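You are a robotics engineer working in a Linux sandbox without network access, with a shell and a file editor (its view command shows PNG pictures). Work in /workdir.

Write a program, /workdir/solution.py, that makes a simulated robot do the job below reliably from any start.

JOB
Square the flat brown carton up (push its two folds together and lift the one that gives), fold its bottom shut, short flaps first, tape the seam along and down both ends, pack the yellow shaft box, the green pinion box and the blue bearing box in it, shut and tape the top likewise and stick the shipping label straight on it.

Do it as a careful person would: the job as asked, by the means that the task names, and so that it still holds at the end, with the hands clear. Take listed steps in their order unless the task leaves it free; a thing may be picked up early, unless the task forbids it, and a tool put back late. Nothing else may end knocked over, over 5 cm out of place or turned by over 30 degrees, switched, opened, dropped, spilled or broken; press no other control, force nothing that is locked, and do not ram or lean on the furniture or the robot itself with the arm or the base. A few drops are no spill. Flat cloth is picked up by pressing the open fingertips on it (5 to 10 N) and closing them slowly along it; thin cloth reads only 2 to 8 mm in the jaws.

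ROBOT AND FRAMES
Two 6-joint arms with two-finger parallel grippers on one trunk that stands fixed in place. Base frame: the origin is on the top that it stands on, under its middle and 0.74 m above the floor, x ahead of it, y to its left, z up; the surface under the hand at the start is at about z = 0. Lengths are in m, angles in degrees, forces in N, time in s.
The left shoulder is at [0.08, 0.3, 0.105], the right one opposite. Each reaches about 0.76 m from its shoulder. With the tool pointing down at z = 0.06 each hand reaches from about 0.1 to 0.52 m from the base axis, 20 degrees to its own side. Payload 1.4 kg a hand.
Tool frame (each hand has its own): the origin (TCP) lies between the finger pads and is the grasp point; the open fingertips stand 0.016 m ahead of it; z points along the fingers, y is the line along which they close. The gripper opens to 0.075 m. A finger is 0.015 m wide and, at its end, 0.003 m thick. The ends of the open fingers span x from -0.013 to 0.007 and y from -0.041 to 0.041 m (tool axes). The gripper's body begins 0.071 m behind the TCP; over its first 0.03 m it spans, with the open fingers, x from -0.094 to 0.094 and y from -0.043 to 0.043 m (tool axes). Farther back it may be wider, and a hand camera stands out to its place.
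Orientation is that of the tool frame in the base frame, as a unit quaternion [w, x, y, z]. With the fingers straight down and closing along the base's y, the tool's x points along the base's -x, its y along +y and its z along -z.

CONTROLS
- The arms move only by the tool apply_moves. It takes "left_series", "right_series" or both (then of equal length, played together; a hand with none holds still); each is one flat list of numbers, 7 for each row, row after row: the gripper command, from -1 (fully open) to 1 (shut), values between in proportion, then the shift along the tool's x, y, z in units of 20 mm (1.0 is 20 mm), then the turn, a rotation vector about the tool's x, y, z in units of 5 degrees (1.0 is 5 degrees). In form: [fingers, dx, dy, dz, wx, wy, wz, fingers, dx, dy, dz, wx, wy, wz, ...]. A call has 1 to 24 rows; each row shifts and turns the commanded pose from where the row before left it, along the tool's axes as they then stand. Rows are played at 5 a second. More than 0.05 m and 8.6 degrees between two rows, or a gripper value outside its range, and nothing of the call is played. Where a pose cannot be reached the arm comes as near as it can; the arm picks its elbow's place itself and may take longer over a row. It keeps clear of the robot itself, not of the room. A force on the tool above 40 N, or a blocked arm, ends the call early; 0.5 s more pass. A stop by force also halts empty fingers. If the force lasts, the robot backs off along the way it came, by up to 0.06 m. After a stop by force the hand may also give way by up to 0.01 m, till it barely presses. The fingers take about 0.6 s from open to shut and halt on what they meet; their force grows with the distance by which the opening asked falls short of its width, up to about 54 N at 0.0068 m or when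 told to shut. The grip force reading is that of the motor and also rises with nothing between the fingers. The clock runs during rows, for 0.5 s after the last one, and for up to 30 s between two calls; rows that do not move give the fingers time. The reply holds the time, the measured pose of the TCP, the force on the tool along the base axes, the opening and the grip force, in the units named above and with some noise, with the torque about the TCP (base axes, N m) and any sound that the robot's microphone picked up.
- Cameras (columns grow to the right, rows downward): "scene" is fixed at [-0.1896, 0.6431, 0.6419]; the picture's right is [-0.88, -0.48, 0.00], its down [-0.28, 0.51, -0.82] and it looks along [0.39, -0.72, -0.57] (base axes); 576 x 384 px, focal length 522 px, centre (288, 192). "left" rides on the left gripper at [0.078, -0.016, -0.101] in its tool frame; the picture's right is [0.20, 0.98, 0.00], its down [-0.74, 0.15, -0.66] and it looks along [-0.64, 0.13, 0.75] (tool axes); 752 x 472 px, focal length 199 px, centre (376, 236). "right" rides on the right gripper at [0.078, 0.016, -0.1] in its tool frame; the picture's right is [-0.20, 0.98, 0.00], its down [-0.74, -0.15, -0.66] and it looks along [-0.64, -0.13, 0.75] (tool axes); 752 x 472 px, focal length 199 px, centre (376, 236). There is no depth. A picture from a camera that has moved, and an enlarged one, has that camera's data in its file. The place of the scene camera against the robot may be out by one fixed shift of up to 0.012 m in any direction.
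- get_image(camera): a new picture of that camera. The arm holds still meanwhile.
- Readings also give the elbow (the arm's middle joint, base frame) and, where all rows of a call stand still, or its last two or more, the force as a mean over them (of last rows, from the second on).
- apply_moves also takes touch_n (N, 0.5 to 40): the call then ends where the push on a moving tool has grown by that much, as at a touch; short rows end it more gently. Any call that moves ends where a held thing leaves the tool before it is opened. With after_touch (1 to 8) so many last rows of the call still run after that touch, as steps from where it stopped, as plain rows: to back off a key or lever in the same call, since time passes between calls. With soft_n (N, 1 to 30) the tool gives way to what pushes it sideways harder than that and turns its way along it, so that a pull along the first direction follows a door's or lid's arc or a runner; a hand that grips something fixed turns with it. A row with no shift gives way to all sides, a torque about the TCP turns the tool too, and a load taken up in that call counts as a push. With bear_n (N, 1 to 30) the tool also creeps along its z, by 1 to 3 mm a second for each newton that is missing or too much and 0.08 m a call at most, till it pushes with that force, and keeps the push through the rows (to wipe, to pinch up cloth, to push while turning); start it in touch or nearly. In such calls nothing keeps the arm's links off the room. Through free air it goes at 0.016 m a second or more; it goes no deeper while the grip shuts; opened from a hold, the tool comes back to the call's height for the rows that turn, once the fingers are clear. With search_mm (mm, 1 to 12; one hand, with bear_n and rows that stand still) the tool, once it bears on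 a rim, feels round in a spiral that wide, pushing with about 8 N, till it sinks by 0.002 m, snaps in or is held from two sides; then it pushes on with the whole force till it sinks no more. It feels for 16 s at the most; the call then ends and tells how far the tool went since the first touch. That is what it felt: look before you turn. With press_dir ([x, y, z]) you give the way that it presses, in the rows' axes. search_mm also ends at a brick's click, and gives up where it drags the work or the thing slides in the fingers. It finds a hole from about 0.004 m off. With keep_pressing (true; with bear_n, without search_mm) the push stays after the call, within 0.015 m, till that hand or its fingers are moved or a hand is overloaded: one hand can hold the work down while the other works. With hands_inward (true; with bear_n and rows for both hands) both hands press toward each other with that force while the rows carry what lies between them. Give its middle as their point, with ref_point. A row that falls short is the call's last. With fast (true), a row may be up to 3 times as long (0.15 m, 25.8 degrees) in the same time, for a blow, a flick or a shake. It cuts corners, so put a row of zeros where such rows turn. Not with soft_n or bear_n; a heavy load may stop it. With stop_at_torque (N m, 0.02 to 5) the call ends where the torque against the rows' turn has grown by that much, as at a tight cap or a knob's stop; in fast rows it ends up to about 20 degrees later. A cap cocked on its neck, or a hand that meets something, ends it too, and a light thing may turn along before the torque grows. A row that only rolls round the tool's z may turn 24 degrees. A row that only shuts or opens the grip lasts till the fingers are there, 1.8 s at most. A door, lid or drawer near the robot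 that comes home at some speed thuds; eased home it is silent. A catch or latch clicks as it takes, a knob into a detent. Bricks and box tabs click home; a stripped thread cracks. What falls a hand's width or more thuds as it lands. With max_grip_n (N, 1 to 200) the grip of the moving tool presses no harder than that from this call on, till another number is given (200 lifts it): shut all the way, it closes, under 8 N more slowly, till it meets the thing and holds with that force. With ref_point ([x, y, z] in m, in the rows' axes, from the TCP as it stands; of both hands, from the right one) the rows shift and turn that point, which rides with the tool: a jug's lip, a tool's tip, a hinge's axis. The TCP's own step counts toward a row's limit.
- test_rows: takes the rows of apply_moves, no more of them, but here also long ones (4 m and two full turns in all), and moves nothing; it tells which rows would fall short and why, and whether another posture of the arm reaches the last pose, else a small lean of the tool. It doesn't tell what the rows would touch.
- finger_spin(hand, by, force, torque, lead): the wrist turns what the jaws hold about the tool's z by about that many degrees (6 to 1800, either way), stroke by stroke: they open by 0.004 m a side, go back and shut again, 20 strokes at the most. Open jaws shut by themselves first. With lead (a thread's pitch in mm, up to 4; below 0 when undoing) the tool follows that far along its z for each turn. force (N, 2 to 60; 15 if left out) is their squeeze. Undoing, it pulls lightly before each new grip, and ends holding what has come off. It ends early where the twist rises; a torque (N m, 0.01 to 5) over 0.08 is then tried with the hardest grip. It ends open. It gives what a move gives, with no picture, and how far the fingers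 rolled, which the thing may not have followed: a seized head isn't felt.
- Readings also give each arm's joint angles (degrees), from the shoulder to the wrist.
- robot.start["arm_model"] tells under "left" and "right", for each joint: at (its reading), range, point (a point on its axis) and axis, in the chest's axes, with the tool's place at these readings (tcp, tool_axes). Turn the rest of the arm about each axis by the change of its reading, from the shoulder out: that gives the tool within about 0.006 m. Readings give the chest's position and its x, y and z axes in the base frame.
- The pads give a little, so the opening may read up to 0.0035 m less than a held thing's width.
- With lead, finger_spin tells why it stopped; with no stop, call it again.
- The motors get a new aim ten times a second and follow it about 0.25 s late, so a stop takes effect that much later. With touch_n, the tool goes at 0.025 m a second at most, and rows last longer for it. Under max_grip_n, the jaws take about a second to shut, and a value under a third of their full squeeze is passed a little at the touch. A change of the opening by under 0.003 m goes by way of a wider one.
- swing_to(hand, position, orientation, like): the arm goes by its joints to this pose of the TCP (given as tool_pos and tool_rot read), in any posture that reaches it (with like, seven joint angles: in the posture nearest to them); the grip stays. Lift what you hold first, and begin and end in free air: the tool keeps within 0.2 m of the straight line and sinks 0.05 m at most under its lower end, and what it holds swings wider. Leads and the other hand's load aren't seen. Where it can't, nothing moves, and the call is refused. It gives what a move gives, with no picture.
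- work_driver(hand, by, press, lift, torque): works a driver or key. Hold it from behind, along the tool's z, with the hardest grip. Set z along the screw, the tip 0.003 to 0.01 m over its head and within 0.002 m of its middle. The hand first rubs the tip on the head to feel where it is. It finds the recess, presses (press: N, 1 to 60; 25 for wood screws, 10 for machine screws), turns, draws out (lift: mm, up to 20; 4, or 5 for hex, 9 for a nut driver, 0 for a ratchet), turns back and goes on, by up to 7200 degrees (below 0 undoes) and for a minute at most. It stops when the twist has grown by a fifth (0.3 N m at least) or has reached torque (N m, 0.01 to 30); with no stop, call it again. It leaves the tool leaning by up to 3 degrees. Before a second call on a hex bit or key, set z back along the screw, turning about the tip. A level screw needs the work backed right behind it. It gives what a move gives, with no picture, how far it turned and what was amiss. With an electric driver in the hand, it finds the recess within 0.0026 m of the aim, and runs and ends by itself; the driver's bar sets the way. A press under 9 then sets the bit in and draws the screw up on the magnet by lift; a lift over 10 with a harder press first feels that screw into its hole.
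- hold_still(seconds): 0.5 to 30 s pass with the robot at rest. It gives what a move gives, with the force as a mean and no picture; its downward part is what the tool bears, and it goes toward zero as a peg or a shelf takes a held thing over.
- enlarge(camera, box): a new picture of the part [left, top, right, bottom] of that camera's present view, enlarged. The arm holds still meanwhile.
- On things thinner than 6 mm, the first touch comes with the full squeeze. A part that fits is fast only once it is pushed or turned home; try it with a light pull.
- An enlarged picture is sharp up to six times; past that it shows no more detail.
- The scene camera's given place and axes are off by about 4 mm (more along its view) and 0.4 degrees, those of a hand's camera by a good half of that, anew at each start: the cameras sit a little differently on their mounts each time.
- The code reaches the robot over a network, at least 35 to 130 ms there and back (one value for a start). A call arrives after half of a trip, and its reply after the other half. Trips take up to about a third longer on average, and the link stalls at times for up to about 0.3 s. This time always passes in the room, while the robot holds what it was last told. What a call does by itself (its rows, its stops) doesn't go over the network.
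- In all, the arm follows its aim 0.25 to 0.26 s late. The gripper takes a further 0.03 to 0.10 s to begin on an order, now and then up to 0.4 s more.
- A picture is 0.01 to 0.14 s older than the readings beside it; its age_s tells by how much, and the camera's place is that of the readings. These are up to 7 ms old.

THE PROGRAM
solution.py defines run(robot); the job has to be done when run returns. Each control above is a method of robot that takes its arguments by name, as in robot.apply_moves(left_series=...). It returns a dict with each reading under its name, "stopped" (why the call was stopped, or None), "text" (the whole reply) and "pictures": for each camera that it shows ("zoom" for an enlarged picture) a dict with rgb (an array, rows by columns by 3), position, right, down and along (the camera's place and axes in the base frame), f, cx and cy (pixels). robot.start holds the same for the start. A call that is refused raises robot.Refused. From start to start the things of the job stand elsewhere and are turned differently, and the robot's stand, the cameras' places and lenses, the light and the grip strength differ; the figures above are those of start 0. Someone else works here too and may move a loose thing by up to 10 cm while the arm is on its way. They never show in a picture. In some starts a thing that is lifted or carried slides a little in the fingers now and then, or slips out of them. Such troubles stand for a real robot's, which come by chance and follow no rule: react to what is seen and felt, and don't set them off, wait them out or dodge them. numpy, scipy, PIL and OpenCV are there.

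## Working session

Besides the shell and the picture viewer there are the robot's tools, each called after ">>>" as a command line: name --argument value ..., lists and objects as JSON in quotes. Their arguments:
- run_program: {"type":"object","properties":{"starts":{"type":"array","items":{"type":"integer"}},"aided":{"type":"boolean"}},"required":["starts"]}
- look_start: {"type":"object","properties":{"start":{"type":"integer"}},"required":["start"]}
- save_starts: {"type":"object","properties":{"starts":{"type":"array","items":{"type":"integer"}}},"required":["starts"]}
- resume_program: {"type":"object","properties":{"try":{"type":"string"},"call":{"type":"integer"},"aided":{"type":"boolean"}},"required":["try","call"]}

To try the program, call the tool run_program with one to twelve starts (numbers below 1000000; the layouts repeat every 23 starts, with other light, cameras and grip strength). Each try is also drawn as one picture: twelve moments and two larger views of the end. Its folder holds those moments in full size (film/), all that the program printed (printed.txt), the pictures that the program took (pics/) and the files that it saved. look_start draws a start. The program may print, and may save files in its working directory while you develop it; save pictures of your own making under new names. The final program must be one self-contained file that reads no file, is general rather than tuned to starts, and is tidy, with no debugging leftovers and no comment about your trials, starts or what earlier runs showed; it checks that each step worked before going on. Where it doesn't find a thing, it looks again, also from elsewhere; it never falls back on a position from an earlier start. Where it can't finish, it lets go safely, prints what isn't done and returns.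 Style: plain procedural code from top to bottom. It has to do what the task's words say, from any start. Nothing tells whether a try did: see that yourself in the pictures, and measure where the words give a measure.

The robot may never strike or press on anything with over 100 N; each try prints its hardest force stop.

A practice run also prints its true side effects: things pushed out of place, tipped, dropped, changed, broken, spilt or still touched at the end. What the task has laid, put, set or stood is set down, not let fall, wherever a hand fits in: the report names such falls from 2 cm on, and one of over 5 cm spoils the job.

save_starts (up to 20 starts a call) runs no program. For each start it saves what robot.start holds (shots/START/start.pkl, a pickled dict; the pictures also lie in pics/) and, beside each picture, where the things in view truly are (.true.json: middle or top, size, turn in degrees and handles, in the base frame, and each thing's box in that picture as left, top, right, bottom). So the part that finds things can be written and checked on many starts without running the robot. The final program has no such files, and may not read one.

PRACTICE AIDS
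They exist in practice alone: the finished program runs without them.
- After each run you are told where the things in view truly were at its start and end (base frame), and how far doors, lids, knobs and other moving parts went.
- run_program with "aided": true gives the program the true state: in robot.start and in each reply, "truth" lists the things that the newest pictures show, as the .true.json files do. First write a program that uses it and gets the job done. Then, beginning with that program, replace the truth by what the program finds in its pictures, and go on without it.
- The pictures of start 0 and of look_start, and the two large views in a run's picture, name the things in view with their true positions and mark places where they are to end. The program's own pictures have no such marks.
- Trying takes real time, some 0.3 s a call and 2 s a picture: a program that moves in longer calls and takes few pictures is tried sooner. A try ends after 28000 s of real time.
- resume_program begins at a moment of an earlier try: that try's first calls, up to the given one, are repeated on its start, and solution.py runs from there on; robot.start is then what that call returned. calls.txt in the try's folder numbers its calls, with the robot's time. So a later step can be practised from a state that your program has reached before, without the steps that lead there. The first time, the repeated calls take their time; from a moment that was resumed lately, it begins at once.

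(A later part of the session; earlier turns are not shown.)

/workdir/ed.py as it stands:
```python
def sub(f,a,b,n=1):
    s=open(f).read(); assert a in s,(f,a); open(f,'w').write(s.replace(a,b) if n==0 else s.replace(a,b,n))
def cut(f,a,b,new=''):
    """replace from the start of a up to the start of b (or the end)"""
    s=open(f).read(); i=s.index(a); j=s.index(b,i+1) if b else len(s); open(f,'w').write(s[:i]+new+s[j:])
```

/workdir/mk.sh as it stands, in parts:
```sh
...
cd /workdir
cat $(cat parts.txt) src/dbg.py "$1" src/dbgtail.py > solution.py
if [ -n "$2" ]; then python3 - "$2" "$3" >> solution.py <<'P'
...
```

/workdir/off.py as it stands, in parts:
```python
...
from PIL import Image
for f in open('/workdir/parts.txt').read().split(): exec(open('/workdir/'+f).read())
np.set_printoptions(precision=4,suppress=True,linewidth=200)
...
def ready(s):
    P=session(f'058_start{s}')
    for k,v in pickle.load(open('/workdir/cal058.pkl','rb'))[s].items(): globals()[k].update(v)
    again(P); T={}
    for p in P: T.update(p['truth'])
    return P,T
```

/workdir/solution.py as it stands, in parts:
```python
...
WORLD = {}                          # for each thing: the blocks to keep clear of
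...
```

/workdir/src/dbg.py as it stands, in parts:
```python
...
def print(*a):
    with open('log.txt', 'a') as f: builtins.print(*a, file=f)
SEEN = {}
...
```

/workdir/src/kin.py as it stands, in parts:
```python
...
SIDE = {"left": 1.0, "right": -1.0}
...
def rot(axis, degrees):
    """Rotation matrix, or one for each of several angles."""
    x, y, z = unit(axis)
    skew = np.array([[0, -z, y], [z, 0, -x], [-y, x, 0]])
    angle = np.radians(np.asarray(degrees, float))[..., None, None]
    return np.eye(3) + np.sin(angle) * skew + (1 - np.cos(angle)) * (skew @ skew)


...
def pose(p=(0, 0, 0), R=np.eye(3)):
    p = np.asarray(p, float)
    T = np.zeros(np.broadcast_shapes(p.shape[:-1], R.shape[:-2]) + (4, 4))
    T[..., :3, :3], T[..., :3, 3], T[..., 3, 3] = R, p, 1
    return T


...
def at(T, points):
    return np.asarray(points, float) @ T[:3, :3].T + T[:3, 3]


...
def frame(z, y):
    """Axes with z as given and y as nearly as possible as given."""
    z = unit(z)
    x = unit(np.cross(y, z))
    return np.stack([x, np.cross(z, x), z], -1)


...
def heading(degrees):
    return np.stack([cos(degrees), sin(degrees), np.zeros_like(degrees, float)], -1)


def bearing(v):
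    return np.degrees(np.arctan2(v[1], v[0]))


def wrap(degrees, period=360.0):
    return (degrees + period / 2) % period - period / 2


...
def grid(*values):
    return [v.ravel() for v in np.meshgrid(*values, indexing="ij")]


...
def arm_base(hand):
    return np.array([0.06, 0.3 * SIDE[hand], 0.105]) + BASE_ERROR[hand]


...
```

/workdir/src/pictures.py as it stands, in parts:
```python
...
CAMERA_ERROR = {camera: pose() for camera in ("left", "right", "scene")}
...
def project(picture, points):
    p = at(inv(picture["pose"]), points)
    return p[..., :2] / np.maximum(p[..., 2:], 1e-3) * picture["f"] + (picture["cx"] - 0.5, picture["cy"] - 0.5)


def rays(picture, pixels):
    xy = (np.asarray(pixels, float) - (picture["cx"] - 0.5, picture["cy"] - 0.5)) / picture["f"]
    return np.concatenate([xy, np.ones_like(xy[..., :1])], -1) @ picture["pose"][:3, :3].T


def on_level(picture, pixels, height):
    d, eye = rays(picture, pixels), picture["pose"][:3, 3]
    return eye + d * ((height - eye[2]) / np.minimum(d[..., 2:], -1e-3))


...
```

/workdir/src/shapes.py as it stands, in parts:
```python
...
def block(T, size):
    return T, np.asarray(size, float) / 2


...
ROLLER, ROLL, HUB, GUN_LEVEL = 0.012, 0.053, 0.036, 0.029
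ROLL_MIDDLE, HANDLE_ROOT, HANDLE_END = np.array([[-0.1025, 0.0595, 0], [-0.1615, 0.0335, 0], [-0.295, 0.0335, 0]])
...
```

View /workdir/v/a.png

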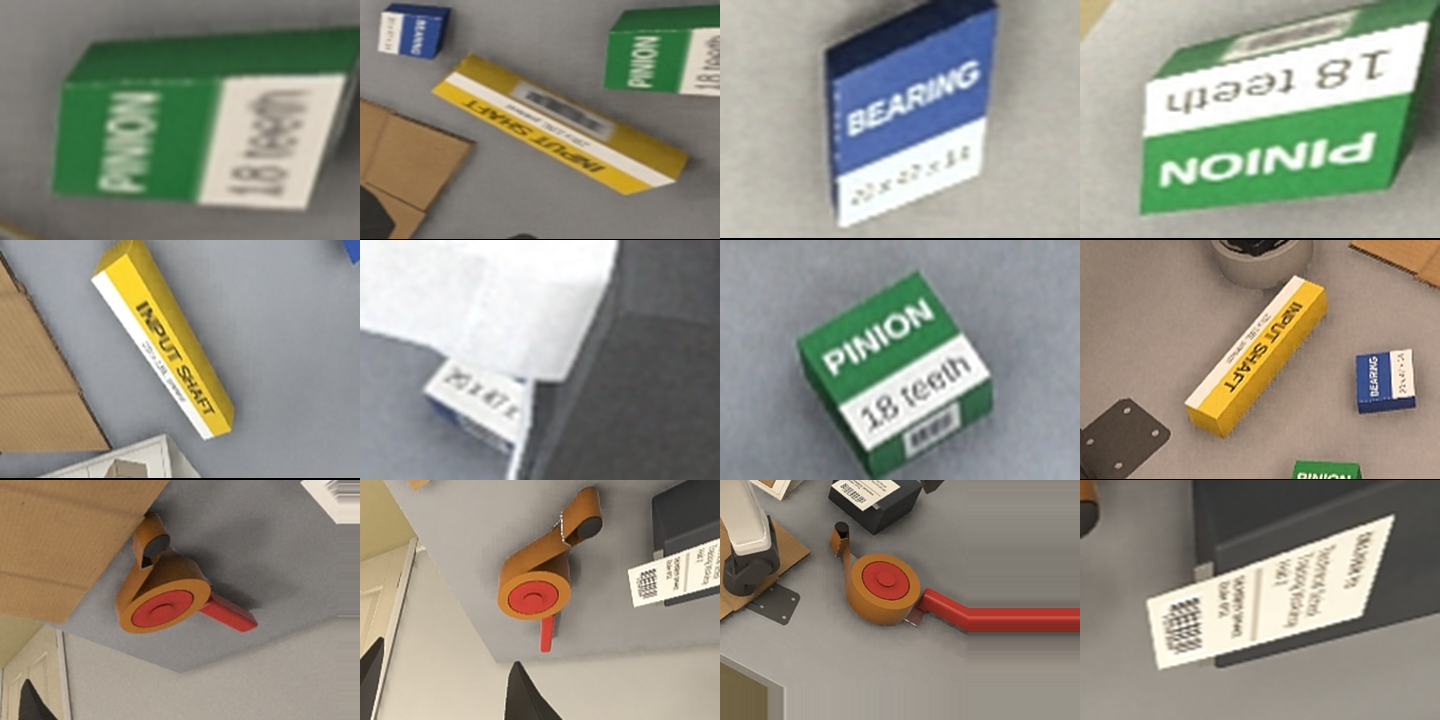

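```bash
cd /workdir && cat > src/fit.py <<'E'


# ---------------------------------------------------------------- matching shapes to pictures
# A shape is a list of convex parts, each with its colour; they are painted one over the other.

BROWN, ORANGE, YELLOW, GREEN, BLUE, RED, WHITE, DARK = (1 << k for k in range(8))
HUES = {BROWN: (-67, -45, 0.23), ORANGE: (-70, -45, 0.66), YELLOW: (-94, -72, 0.55), GREEN: (-162, -122, 0.33),
        BLUE: (100, 145, 0.28), RED: (-28, 8, 0.45)}        # range of hues, and least strength
TINT = {}                                                   # for each camera: how it shows the grey table


def pixel_grid(shape):
    return np.stack(np.meshgrid(np.arange(shape[1]), np.arange(shape[0])), -1)


def learn_tints(pictures):
    samples = {camera: [] for camera in CAMERA_ERROR}
    for p in pictures:
        rgb, spot = p["rgb"] + 1.0, on_level(p, pixel_grid(p["rgb"].shape), 0)
        table = np.all(np.abs(spot - 0.17 * X) < (0.17, 0.38, 0.01), -1) & ~p["robot"] & (rgb.min(-1) > np.maximum(50, 0.68 * rgb.max(-1)))
        samples[p["camera"]].append(rgb[table] / rgb[table][:, 1:2])
    TINT.update({camera: np.median(np.vstack(found), 0) for camera, found in samples.items()})


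def colours(picture, rgb, seen):
    """For each pixel the sum of the colours that it may be called."""
    rgb = (cv2.GaussianBlur(np.float32(rgb), (0, 0), 0.7) + 1) / np.float32(TINT[picture["camera"]])
    u, v = np.log(rgb[..., 0] / rgb[..., 1]), np.log(rgb[..., 2] / rgb[..., 1])
    hue, strength, light = np.degrees(np.arctan2(v, u)), np.hypot(u, v), rgb.max(-1)
    grey = seen & (strength < 0.2)
    level = np.percentile(light[grey], 60) if grey.any() else 128
    masks = {colour: (hue > low) & (hue < high) & (strength > least) & (light > 25) for colour, (low, high, least) in HUES.items()}
    masks.update({WHITE: grey & (light > min(1.2 * level, 245)), DARK: (strength < 0.3) & (light < 0.62 * level)})
    return np.uint8(sum(colour * (mask & seen) for colour, mask in masks.items()))


def sampled(picture, points):
    """What a picture shows at a grid of places: the picture's part, where it shows any, and the colours."""
    uv = np.float32(np.clip(project(picture, points), -9, 9000))
    seen = cv2.remap(np.uint8(~picture["robot"]), uv, None, cv2.INTER_NEAREST) > 0
    rgb = cv2.remap(picture["rgb"], uv, None, cv2.INTER_LINEAR, borderMode=cv2.BORDER_REPLICATE)
    return {"rgb": rgb, "seen": np.uint8(255 * seen), "colours": colours(picture, rgb, seen)}


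def view_of(picture, middle, radius, size=260):
    """The picture as if the camera had looked straight at a place."""
    eye = picture["pose"][:3, 3]
    f = size / 2 / np.tan(np.arcsin(min(0.8, radius / np.linalg.norm(middle - eye))))
    view = {"pose": pose(eye, frame(middle - eye, picture["pose"][:3, 1])), "f": f, "cx": size / 2, "cy": size / 2}
    return {**view, **sampled(picture, eye + rays(view, pixel_grid((size, size)))), "sharp": min(1.0, picture["f"] / f)}


def painted(view, shape):
    canvas = np.zeros_like(view["seen"])
    pixels = project(view, np.vstack([points for points, _ in shape]))
    for corners, (_, colour) in zip(np.split(pixels, np.cumsum([len(points) for points, _ in shape])), shape):
        cv2.fillConvexPoly(canvas, cv2.convexHull(np.int32(16 * corners.clip(-2000, 2000))), colour, shift=4)
    return canvas


def tally(views, shape):
    """How many of a shape's pixels show its colour, how many show anything, and how many it has."""
    canvases = [painted(view, shape) for view in views]
    return sum(view["sharp"] * np.array([cv2.countNonZero(part) for part in (canvas & view["colours"], canvas & view["seen"], canvas)])
               for view, canvas in zip(views, canvases))


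def score(views, shape):
    return tally(views, shape) @ (2, -1, 0)


def likeness(views, shape, colour):
    """From 0 to 1: how well a shape covers what the views show of a colour, and nothing else."""
    right, seen, whole = tally(views, shape)
    left_over = sum(view["sharp"] * np.count_nonzero((view["colours"] & colour) * (painted(view, shape) == 0)) for view in views)
    return right / max(seen + left_over, 0.25 * whole, 1)


def climb(merit, guesses, spread, rounds=14):
    """The values near the best of some guesses that have the most merit."""
    random, spread = np.random.default_rng(0), np.diag(np.asarray(spread, float))
    best = np.asarray(max(guesses, key=merit), float)
    for _ in range(rounds):
        steps = random.normal(size=(4 + 3 * len(best), len(best))) @ spread.T
        steps = np.vstack([steps, -steps, 0 * best])
        good = steps[np.argsort([-merit(best + step) for step in steps])[:len(steps) // 5]]
        best = best + good.mean(0)
        spread = np.linalg.cholesky(0.35 * spread @ spread.T + 0.65 * good.T @ good / len(good))
    return best


def moved(T, change):
    """A pose shifted along the table and turned on the spot."""
    return pose(T[:3, 3] + (change[0], change[1], 0), rot(Z, change[2]) @ T[:3, :3])


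def placed(T, shape):
    return [(at(T, points), colour) for points, colour in shape]


def cuboid(middle, size):
    return middle + np.column_stack(grid(*[(-0.5, 0.5)] * 3)) * size


def cylinder(middle, radius, low, high):
    return np.vstack([middle + radius * heading(np.arange(0, 360, 20)) + z * Z for z in (low, high)])
E
cat > src/see.py <<'E'


# ---------------------------------------------------------------- finding the loose things

BOXES = {"yellow shaft box": (0.165, 0.036, 0.034), "green pinion box": (0.054, 0.054, 0.03), "blue bearing box": (0.052, 0.052, 0.02)}
GUN, LABEL = "tape gun", "shipping label"
LABEL_SIZE, FEEDER_HEIGHT = np.array([0.1, 0.076, 0.0]), 0.075      # the label's x points on to its feeder

# For each thing: the height of its frame over the table, and its shape. The first part is the one to look out for.
LOOKS = {name: (size[2] / 2, [(cuboid(0, size), colour), (cuboid((0, -0.29, 0.5), (1, 0.42, 0)) * size, 0)])
         for (name, size), colour in zip(BOXES.items(), (YELLOW, GREEN, BLUE))}
LOOKS[GUN] = GUN_LEVEL, [(cylinder(ROLL_MIDDLE, HUB, 0.024, 0.026), RED),
                         (cuboid((HANDLE_ROOT + HANDLE_END) / 2, (0.1335, 0.022, 0.028)), RED),
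                         (cylinder(0, ROLLER, -0.024, 0.024), ORANGE), (cylinder(0, ROLLER, 0.024, 0.026), 0),
                         (cylinder(ROLL_MIDDLE, ROLL, -0.024, 0.024), ORANGE), (cylinder(ROLL_MIDDLE, HUB, 0.024, 0.026), RED)]
LOOKS[LABEL] = FEEDER_HEIGHT, [(cuboid((0.037, 0, -0.0385), (0.11, 0.12, 0.073)), DARK), (cuboid(0, LABEL_SIZE), WHITE)]
PLACE = {}


def put(name, T):
    points = np.vstack([points for points, _ in LOOKS[name][1]])
    PLACE[name], WORLD[name] = T, [block(T @ pose((points.min(0) + points.max(0)) / 2), np.ptp(points, axis=0))]


def likely_spots(name, pictures, near, within):
    """Places where the pictures agree best that they show the thing's colour."""
    level, ((points, colour), *_) = LOOKS[name]
    steps = np.arange(-within, within, 0.005)
    spots = np.stack(np.meshgrid(near[0] + steps, near[1] + steps, level + points[:, 2].mean()), -1)[:, :, 0]
    maps = [sampled(p, spots) for p in pictures]
    share = sum((m["colours"] & colour) > 0 for m in maps) / (0.5 + sum(m["seen"] > 0 for m in maps))
    reach = np.min([np.linalg.norm(spots - arm_base(hand), axis=-1) for hand in SIDE], 0)
    share = cv2.GaussianBlur(share, (0, 0), np.ptp(points[:, 1]) / 0.015) * (reach < 0.62)
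    for _ in range(3):
        if share.max() > 0.08:
            spot = spots.reshape(-1, 3)[share.argmax()]
            share = share * (np.linalg.norm(spots - spot, axis=-1) > 0.07)
            yield spot


def match(name, pictures, spot):
    """The pose near a spot at which a thing fits the pictures best, and how well it does."""
    level, shape = LOOKS[name]
    key, colour = shape[0][0].mean(0), shape[0][1]
    radius = 0.03 + 1.3 * max(np.linalg.norm(points - key, axis=1).max() for points, _ in shape)
    views = [view_of(p, spot, radius) for p in pictures]
    views = sorted(views, key=lambda view: -view["sharp"] * np.count_nonzero(view["colours"][80:180, 80:180] & colour))[:5]

    def lying(change):
        return moved(pose((*spot[:2], level)), change) @ pose(-key * (1, 1, 0))

    def merit(change):
        return score(views, placed(lying(change), shape))

    rough = [climb(merit, [(0, 0, yaw + more) for more in range(0, 90, 10)], (0.12 * radius, 0.12 * radius, 12), 6) for yaw in range(0, 360, 90)]
    T = lying(climb(merit, rough, (0.003, 0.003, 3)))
    return T, likeness(views, placed(T, shape), colour * (colour != DARK))


def spot_in(name, pictures, near, within):
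    for spot in likely_spots(name, pictures, near, within):
        T, alike = match(name, pictures, spot)
        dbg_thing(name, T, alike, pictures)  # DBG
        if alike > 0.55:
            put(name, T)
            return True
    return False
E
cat >> src/dbg.py <<'E'
def true_pose(name, T=None):
    t = (T or SEEN).get({GUN: 'red tape gun'}.get(name, name))
    if not t: return None
    P = pose(t['centre'], rot(Z, t['yaw'] + 90 * (name == LABEL)))
    return P @ pose([0.1415, -0.0505, 0]) if name == GUN else P
def dbg_thing(name, T, alike, pictures):
    U = true_pose(name); c = (-0.18, 0.03, 0) if name == GUN else (0, 0, 0)
    print('   saw', name, pictures[0]['camera'] if len(pictures) == 1 else len(pictures), T[:2, 3].round(3), f'{alike:.2f}', *(() if U is None else ('err', ((at(T, c) - at(U, c))[:2] * 1000).round().astype(int), round(wrap(bearing(T[:3, 0]) - bearing(U[:3, 0])), 1))))
E
python3 - <<'E'
exec(open('/workdir/ed.py').read())
sub('parts.txt','src/carton.py src/aid.py','src/fit.py src/see.py src/carton.py')
s=open('src/dbg.py').read(); open('off.py','a').write("SEEN={}\nexec('def true_pose'+open('/workdir/src/dbg.py').read().split('def true_pose')[1])\n")
E
cat > /tmp/v1.py <<'E'
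exec(open('/workdir/off.py').read())
import time
for s in (5,7,11,12,14,0,2,4,13,19):
    P,T=ready(s); SEEN.clear(); SEEN.update(T); learn_tints(P); t=time.time(); print(s)
    for n in LOOKS: spot_in(n,P[:20],np.array([0.1,0,0]),0.9)
print(time.time()-t)
E
python3 /tmp/v1.py
```

```text
5
   saw yellow shaft box 20 [0.191 0.013] 0.74 err [ 0 -2] -0.2
   saw green pinion box 20 [ 0.179 -0.084] 0.73 err [-2 -1] -0.8
   saw blue bearing box 20 [ 0.198 -0.764] 0.59 err [-128 -747] -104.4
   saw tape gun 20 [0.217 0.536] 0.72 err [3 8] 0.2
   saw shipping label 20 [0.083 0.612] 0.88 err [-2  6] -0.6
7
   saw yellow shaft box 20 [ 0.207 -0.025] 0.55 err [-5  1] -4.1
   saw green pinion box 20 [ 0.276 -0.184] 0.65 err [-1 -1] 0.6
   saw blue bearing box 20 [ 0.198 -0.765] 0.61 err [  21 -607] 92.2
   saw tape gun 20 [0.247 0.542] 0.72 err [-1  3] -0.5
   saw shipping label 20 [-0.088 -0.999] 0.55 err [ -180 -1599] -118.7
11
   saw yellow shaft box 20 [ 0.227 -0.067] 0.73 err [-3  0] -0.9
   saw green pinion box 20 [ 0.278 -0.258] 0.69 err [-5 -3] 0.2
   saw blue bearing box 20 [ 0.143 -0.817] 0.58 err [ -19 -606] -133.3
   saw tape gun 20 [0.196 0.491] 0.77 err [-3  3] -0.2
   saw shipping label 20 [ 0.963 -0.666] 0.23 err [  921 -1216] 94.5
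   saw shipping label 20 [ 1.127 -0.452] 0.00 err [ 1085 -1002] 20.7
   saw shipping label 20 [ 0.969 -0.655] 0.16 err [  927 -1205] -10.0
12
   saw yellow shaft box 20 [0.284 0.072] 0.86 err [-3 -2] 0.4
   saw green pinion box 20 [0.112 0.11 ] 0.74 err [-3  4] -1.8
   saw blue bearing box 20 [0.236 0.25 ] 0.73 err [-1  4] -5.8
   saw tape gun 20 [ 0.143 -0.47 ] 0.72 err [-5 -4] 0.3
   saw shipping label 20 [-0.466  0.542] 0.90 err [-775 1049] 95.2
14
   saw yellow shaft box 20 [ 0.15  -0.063] 0.67 err [-7 -2] 0.2
   saw green pinion box 20 [ 0.153 -0.232] 0.69 err [-3 -4] 0.2
   saw blue bearing box 20 [ 0.28  -0.073] 0.71 err [-5 -3] -0.9
   saw tape gun 20 [0.195 0.489] 0.75 err [-5  0] 0.1
   saw shipping label 20 [ 0.947 -0.622] 0.23 err [  905 -1172] 66.5
   saw shipping label 20 [ 1.363 -0.503] 0.00 err [ 1321 -1053] -104.7
   saw shipping label 20 [ 0.83  -0.687] 0.14 err [  788 -1237] -118.2
0
   saw yellow shaft box 20 [0.247 0.166] 0.90 err [2 7] -0.1
   saw green pinion box 20 [0.122 0.125] 0.87 err [4 8] 0.1
   saw blue bearing box 20 [0.035 0.136] 0.43 err [2 8] -0.3
   saw blue bearing box 20 [0.142 0.913] 0.57 err [109 785] 14.4
   saw tape gun 20 [ 0.126 -0.389] 0.73 err [0 1] 0.4
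   saw shipping label 20 [ 0.224 -0.47 ] 0.91 err [1 2] 0.5
2
   saw yellow shaft box 20 [0.251 0.252] 0.77 err [-2  4] -3.8
   saw green pinion box 20 [0.158 0.152] 0.83 err [ 0 10] 1.6
   saw blue bearing box 20 [0.034 0.145] 0.36 err [-6 13] 1.4
   saw blue bearing box 20 [0.134 0.909] 0.56 err [ 94 777] -22.6
   saw tape gun 20 [ 0.221 -0.41 ] 0.73 err [-4  4] 0.4
   saw shipping label 20 [-0.524  0.863] 0.00 err [-847 1285] -28.2
   saw shipping label 20 [-0.326  0.933] 0.74 err [-649 1355] 13.4
4
   saw yellow shaft box 20 [ 0.098 -0.1  ] 0.92 err [-5  0] -0.8
   saw green pinion box 20 [ 0.253 -0.173] 0.70 err [-2 -1] -0.1
   saw blue bearing box 20 [ 0.214 -0.05 ] 0.73 err [-1  1] -0.2
   saw tape gun 20 [0.099 0.584] 0.79 err [0 5] 0.3
   saw shipping label 20 [0.    0.664] 0.90 err [-1  4] -0.3
13
   saw yellow shaft box 20 [ 0.289 -0.214] 0.81 err [ 1 -1] -0.5
   saw green pinion box 20 [ 0.195 -0.044] 0.72 err [1 2] 0.2
   saw blue bearing box 20 [ 0.134 -0.191] 0.85 err [-1 -2] 0.1
   saw tape gun 20 [0.2   0.495] 0.76 err [-1  6] 0.6
   saw shipping label 20 [ 1.391 -0.482] 0.00 err [ 1349 -1032] -151.2
   saw shipping label 20 [ 1.005 -0.631] 0.22 err [  963 -1181] -20.9
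   saw shipping label 20 [ 1.108 -0.508] 0.00 err [ 1066 -1058] 13.8
19
   saw yellow shaft box 20 [ 0.192 -0.238] 0.84 err [-3  2] -0.4
   saw green pinion box 20 [ 0.308 -0.301] 0.70 err [-4 -1] -0.4
   saw blue bearing box 20 [ 0.194 -0.865] 0.57 err [ -58 -785] 106.6
   saw tape gun 20 [0.244 0.443] 0.71 err [-3  4] -0.8
   saw shipping label 20 [ 0.686 -0.517] 0.46 err [  594 -1017] -11.4
   saw shipping label 20 [ 0.662 -0.465] 0.58 err [ 570 -965] 2.8
5.634299993515015
```

```bash
cd /workdir && cat parts.txt && wc -l *.py
```

```text
src/kin.py src/shapes.py src/motion.py src/pictures.py src/calibrate.py src/fit.py src/see.py src/carton.py src/steps.py src/tape.py
   21 cal.py
   53 dry.py
    5 ed.py
   21 fitarm.py
   15 fitk.py
   83 off.py
   16 sheet.py
 1407 solution.py
   31 sq.py
   20 t.py
 1672 total
```

```bash
cd /workdir && cat kin.py shapes.py
```

```text
cat: kin.py: No such file or directory
cat: shapes.py: No such file or directory
```

```bash
cd /workdir && cat motion.py
```

```text
cat: motion.py: No such file or directory
```

```bash
cd /workdir/src && wc -l * && cat kin.py shapes.py
```

```text
   40 aid.py
   78 calibrate.py
  172 carton.py
  118 dbg.py
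   27 dbgtail.py
  106 fit.py
  180 kin.py
  380 motion.py
   75 pictures.py
   67 see.py
  116 shapes.py
  179 steps.py
  164 tape.py
 1702 total
import re

import cv2
import numpy as np
from scipy.optimize import least_squares
from scipy.sparse.csgraph import dijkstra
from scipy.spatial.transform import Rotation

X, Y, Z = np.eye(3)
SIDE = {"left": 1.0, "right": -1.0}
OTHER = {"left": "right", "right": "left"}


class Trouble(Exception):
    """A step did not work."""


# ---------------------------------------------------------------- poses

def unit(v):
    v = np.asarray(v, float)
    return v / np.maximum(np.linalg.norm(v, axis=-1, keepdims=True), 1e-12)


def rot(axis, degrees):
    """Rotation matrix, or one for each of several angles."""
    x, y, z = unit(axis)
    skew = np.array([[0, -z, y], [z, 0, -x], [-y, x, 0]])
    angle = np.radians(np.asarray(degrees, float))[..., None, None]
    return np.eye(3) + np.sin(angle) * skew + (1 - np.cos(angle)) * (skew @ skew)


def rotvec(R):
    return Rotation.from_matrix(R).as_rotvec()


def turned_by(vector):
    return cv2.Rodrigues(np.asarray(vector, float))[0]


def pose(p=(0, 0, 0), R=np.eye(3)):
    p = np.asarray(p, float)
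    T = np.zeros(np.broadcast_shapes(p.shape[:-1], R.shape[:-2]) + (4, 4))
    T[..., :3, :3], T[..., :3, 3], T[..., 3, 3] = R, p, 1
    return T


def inv(T):
    return pose(-T[:3, :3].T @ T[:3, 3], T[:3, :3].T)


def at(T, points):
    return np.asarray(points, float) @ T[:3, :3].T + T[:3, 3]


def shifted(T, d):
    return pose(T[..., :3, 3] + d, T[..., :3, :3])


def about(point, axis, degrees):
    R = rot(axis, degrees)
    return pose(point - R @ point, R)


def frame(z, y):
    """Axes with z as given and y as nearly as possible as given."""
    z = unit(z)
    x = unit(np.cross(y, z))
    return np.stack([x, np.cross(z, x), z], -1)


def blend(A, B, s):
    return pose(A[:3, 3] + s * (B[:3, 3] - A[:3, 3]), A[:3, :3] @ turned_by(s * rotvec(A[:3, :3].T @ B[:3, :3])))


def gap(A, B):
    """Distance (m) and angle (degrees) between two poses."""
    c = (np.trace(A[:3, :3].T @ B[:3, :3]) - 1) / 2
    return np.linalg.norm(A[:3, 3] - B[:3, 3]), np.degrees(np.arccos(np.clip(c, -1, 1)))


def sin(degrees):
    return np.sin(np.radians(degrees))


def cos(degrees):
    return np.cos(np.radians(degrees))


def heading(degrees):
    return np.stack([cos(degrees), sin(degrees), np.zeros_like(degrees, float)], -1)


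def bearing(v):
    return np.degrees(np.arctan2(v[1], v[0]))


def wrap(degrees, period=360.0):
    return (degrees + period / 2) % period - period / 2


def flat_pose(x, y, yaw, z=0.0):
    return pose((x, y, z), rot(Z, yaw))


def pointing(toward, tilt, roll):
    """Tool axes: fingers down, then tilted toward a heading, then rolled."""
    return rot(Z, toward) @ rot(Y, 180 - np.asarray(tilt)) @ rot(Z, -np.asarray(roll))


def grid(*values):
    return [v.ravel() for v in np.meshgrid(*values, indexing="ij")]


# ---------------------------------------------------------------- arm kinematics

UPPER_ARM, FOREARM, WRIST = 0.264, np.array([0.245, 0.06]), 0.074
TCP_FROM_WRIST = np.array([0.044, 0.0, 0.1663])
JOINT_ERROR = {hand: np.zeros(6) for hand in SIDE}      # true angles less those that the motors read
BASE_ERROR = {hand: np.zeros(3) for hand in SIDE}


def arm_base(hand):
    return np.array([0.06, 0.3 * SIDE[hand], 0.105]) + BASE_ERROR[hand]


def joint_limits(hand):
    yaw = (-173, 148) if hand == "left" else (-148, 173)
    low, high = np.array([yaw, (-88, 118), (2, 175), (-88, 88), (-88, 88), (-118, 118)], float).T
    return low + np.maximum(JOINT_ERROR[hand], 0), high + np.minimum(JOINT_ERROR[hand], 0)


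def forward(hand, q):
    """Tool pose, and the shoulder, elbow and two wrist points, at joint angles q."""
    q = np.moveaxis(np.asarray(q, float), -1, 0)
    R = rot(Z, q[0])
    shoulder = arm_base(hand) + 0.02 * R[..., 0]
    elbow = shoulder + UPPER_ARM * (R @ rot(Y, q[1]))[..., 2]
    wrist = elbow + R @ rot(Y, q[1] + q[2]) @ [-FOREARM[1], 0, FOREARM[0]]
    R = R @ rot(Y, q[1] + q[2] + q[3])
    centre = wrist + WRIST * R[..., 2]
    R = R @ rot(X, -q[4]) @ rot(Z, -q[5])
    return pose(centre + R @ TCP_FROM_WRIST, R), (shoulder, elbow, wrist, centre)


def inverse(hand, T):
    """Joint angles for a tool pose, and the degrees left to the nearest limit (below 0: out of reach)."""
    T = np.asarray(T)
    x, y, z = (T[..., :3, k] for k in range(3))
    w = T[..., :3, 3] - T[..., :3, :3] @ TCP_FROM_WRIST - arm_base(hand)
    yaw, out = np.degrees(np.arctan2(w[..., 1], w[..., 0])), np.hypot(w[..., 0], w[..., 1])
    pitch = (np.degrees(np.arctan2(np.sum(z * heading(yaw), -1), z[..., 2])) + 45) % 360 - 45
    swing = np.degrees(np.arcsin(np.clip(np.sum(z * heading(yaw + 90), -1), -1, 1)))
    unrolled = cos(pitch)[..., None] * heading(yaw) - sin(pitch)[..., None] * Z
    roll = np.degrees(np.arctan2(np.sum(unrolled * y, -1), np.sum(unrolled * x, -1)))
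    r, h = out - 0.02 - WRIST * sin(pitch), w[..., 2] - WRIST * cos(pitch)
    fore = np.hypot(*FOREARM)
    stretch = (r ** 2 + h ** 2 - UPPER_ARM ** 2 - fore ** 2) / (2 * UPPER_ARM * fore)
    bend = np.degrees(np.arccos(np.clip(stretch, -1, 1)))
    lift = np.degrees(np.arctan2(r, h) - np.arctan2(fore * sin(bend), UPPER_ARM + fore * cos(bend)))
    elbow = bend + np.degrees(np.arctan2(FOREARM[1], FOREARM[0]))
    q = np.stack([yaw, lift, elbow, pitch - lift - elbow, swing, roll], -1)
    low, high = joint_limits(hand)
    return q, np.minimum.reduce([np.min(q - low, -1), np.min(high - q, -1), (0.99 - stretch) * 100, (out - 0.05) * 300])


def sag(q):
    """The degrees by which the wrist gives under the gripper's weight."""
    return np.array([0, 0, 0, sin(np.sum(q[1:4])), 0, 0])


def as_true(hand, T):
    """Where the tool truly is when the motors read T."""
    q = inverse(hand, shifted(T, BASE_ERROR[hand]))[0] + JOINT_ERROR[hand]
    return forward(hand, q + sag(q + sag(q)))[0]


def as_read(hand, T):
    q = inverse(hand, T)[0]
    return shifted(forward(hand, q - sag(q) - JOINT_ERROR[hand])[0], -BASE_ERROR[hand])


# ---------------------------------------------------------------- shapes: balls for the robot, blocks for the rest

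TIP = np.array([-0.003, 0.0, 0.016])
MAST = np.array([(-0.26 * z, 0, z, 0.055 if z < 0.1 else 0.03) for z in np.arange(0.02, 0.7, 0.04)])


def string_of(a, b, radius, count):
    points = np.linspace(a, b, count, axis=-2)
    return np.concatenate([points, np.full_like(points[..., :1], radius)], -1)


def finger_balls(width):
    """Balls (x, y, z, radius) that fill the fingers, in the tool's frame."""
    balls = []
    for z, back in ((0.013, -0.010), (0.003, -0.016), (-0.009, -0.024), (-0.022, -0.032), (-0.037, -0.045), (-0.056, -0.084)):
        radius = 0.0015 + 0.15 * (0.016 - z)
        front = 0.005 - radius
        for y in (width / 2 + radius, -width / 2 - radius):
            balls.append(string_of((front, y, z), (back, y, z), radius, 2 + int((front - back) / 0.022)))
    return np.vstack(balls)


def palm_balls(hand):
    """Balls that fill the gripper's body and its camera, in the tool's frame."""
    camera = np.array([0.086, -0.017 * SIDE[hand], -0.11])
    parts = [string_of((-0.044, 0, -0.11), (-0.044, 0, -0.175), 0.032, 3),
             string_of((0, 0, -0.122), camera, 0.008, 6)[:-1], [(*camera, 0.014)]]
    return np.vstack(parts + [string_of((x, -0.032, -0.08), (x, 0.032, -0.08), 0.016, 3) for x in (-0.076, -0.044, -0.012)])


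def arm_balls(hand, q, gripper):
    """The given balls of the gripper followed by the arm's, in the base frame."""
    T, (shoulder, elbow, wrist, centre) = forward(hand, q)
    across = heading(np.asarray(q, float)[..., 0] + 90)
    outward = np.cross(centre - wrist, across) / WRIST
    up = np.cross(unit(wrist - elbow), across)
    points = gripper[:, :3] @ np.swapaxes(T[..., :3, :3], -1, -2) + T[..., None, :3, 3]
    return np.concatenate([np.concatenate([points, np.broadcast_to(gripper[:, 3:], points[..., :1].shape)], -1),
                           string_of(centre + 0.035 * outward, centre + 0.066 * outward, 0.034, 2),
                           string_of(wrist, (wrist + centre) / 2 + 0.015 * outward, 0.043, 2),
                           string_of(elbow + 0.045 * up + 0.22 * (wrist - elbow), wrist, 0.036, 6),
                           string_of(elbow, elbow, 0.05, 1), string_of(elbow, shoulder, 0.038, 7)], -2)


def foot_balls(hand):
    return string_of(arm_base(hand), arm_base(hand) - 0.07 * Z, 0.045, 2)


def block(T, size):
    return T, np.asarray(size, float) / 2


def off_blocks(balls, blocks):
    """The least distance between a set of balls (or each of many sets) and some blocks."""
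    least = np.full(balls.shape[:-2], 1.0)
    for T, half in blocks:
        beyond = np.abs((balls[..., :3] - T[:3, 3]) @ T[:3, :3]) - half
        x, y, z = beyond[..., 0], beyond[..., 1], beyond[..., 2]
        outside = np.sqrt(np.maximum(x, 0) ** 2 + np.maximum(y, 0) ** 2 + np.maximum(z, 0) ** 2)
        least = np.minimum(least, np.min(outside + np.minimum(np.maximum(np.maximum(x, y), z), 0) - balls[..., 3], -1))
    return least


def off_balls(balls, others):
    squares = (np.sum(balls[..., :3] ** 2, -1)[..., :, None] + np.sum(others[..., :3] ** 2, -1)[..., None, :]
               - 2 * balls[..., :3] @ np.swapaxes(others[..., :3], -1, -2))
    return np.min(np.sqrt(np.maximum(squares, 0)) - balls[..., :, None, 3] - others[..., None, :, 3], (-1, -2))


def off_table(balls):
    return np.min(balls[..., 2] - balls[..., 3], -1)


# ---------------------------------------------------------------- the carton
# Its frame lies in its middle: x along the long walls, z from the bottom to the top. Walls and flaps are
# numbered round z, beginning with the short wall at +x. A flap is open at 0 degrees and shut at 90.

LENGTH, WIDTH, HEIGHT, CARD, FLAP = 0.24, 0.17, 0.102, 0.004, 0.086


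def carton_walls(corner):
    """For each wall its frame (x outward, z toward the top), length and height, at a corner angle (90 is square)."""
    slant = heading(-corner) * WIDTH / 2
    walls = []
    for k, (middle, outward) in enumerate(((X * LENGTH / 2, 90 - corner), (-slant, 90), (-X * LENGTH / 2, 270 - corner), (slant, 270))):
        T = pose(middle + heading(outward) * CARD / 2, rot(Z, outward))
        walls.append((T, LENGTH, HEIGHT) if k % 2 else (T, WIDTH, HEIGHT - 2 * CARD))
    return walls


def carton_blocks(K, corner=90.0, bottom=(0, 0, 0, 0), top=(0, 0, 0, 0)):
    """The four walls, the four bottom flaps and the four top flaps."""
    walls = carton_walls(corner)
    blocks = [block(K @ T, (CARD, length, height)) for T, length, height in walls]
    for end, angles in ((-1, bottom), (1, top)):
        for (T, length, height), angle in zip(walls, angles):
            hinge = K @ T @ pose(end * height / 2 * Z, rot(Y, -end * angle))
            blocks.append(block(hinge @ pose(end * FLAP / 2 * Z), (CARD, length - 0.006, FLAP)))
    return blocks


# ---------------------------------------------------------------- the tape gun
# Its frame lies in the roller's middle: x along the handle toward the roller, z up as it lies on the table.

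ROLLER, ROLL, HUB, GUN_LEVEL = 0.012, 0.053, 0.036, 0.029
ROLL_MIDDLE, HANDLE_ROOT, HANDLE_END = np.array([[-0.1025, 0.0595, 0], [-0.1615, 0.0335, 0], [-0.295, 0.0335, 0]])
GUN_HOLD = pose((-0.1795, 0.0335, -0.007), frame(-Z, -Y))
GUN_BALLS = np.vstack([string_of(-0.017 * Z, 0.017 * Z, ROLLER, 3), string_of(HANDLE_ROOT, HANDLE_END + 0.015 * X, 0.018, 5),
                       string_of((-0.03, 0.018, 0), (-0.05, 0.035, 0), 0.024, 2),
                       [(*(ROLL_MIDDLE + 0.028 * heading(a)), 0.03) for a in range(0, 360, 60)]])


def carried(T, balls):
    return np.column_stack([at(T, balls[:, :3]), balls[:, 3]])
```

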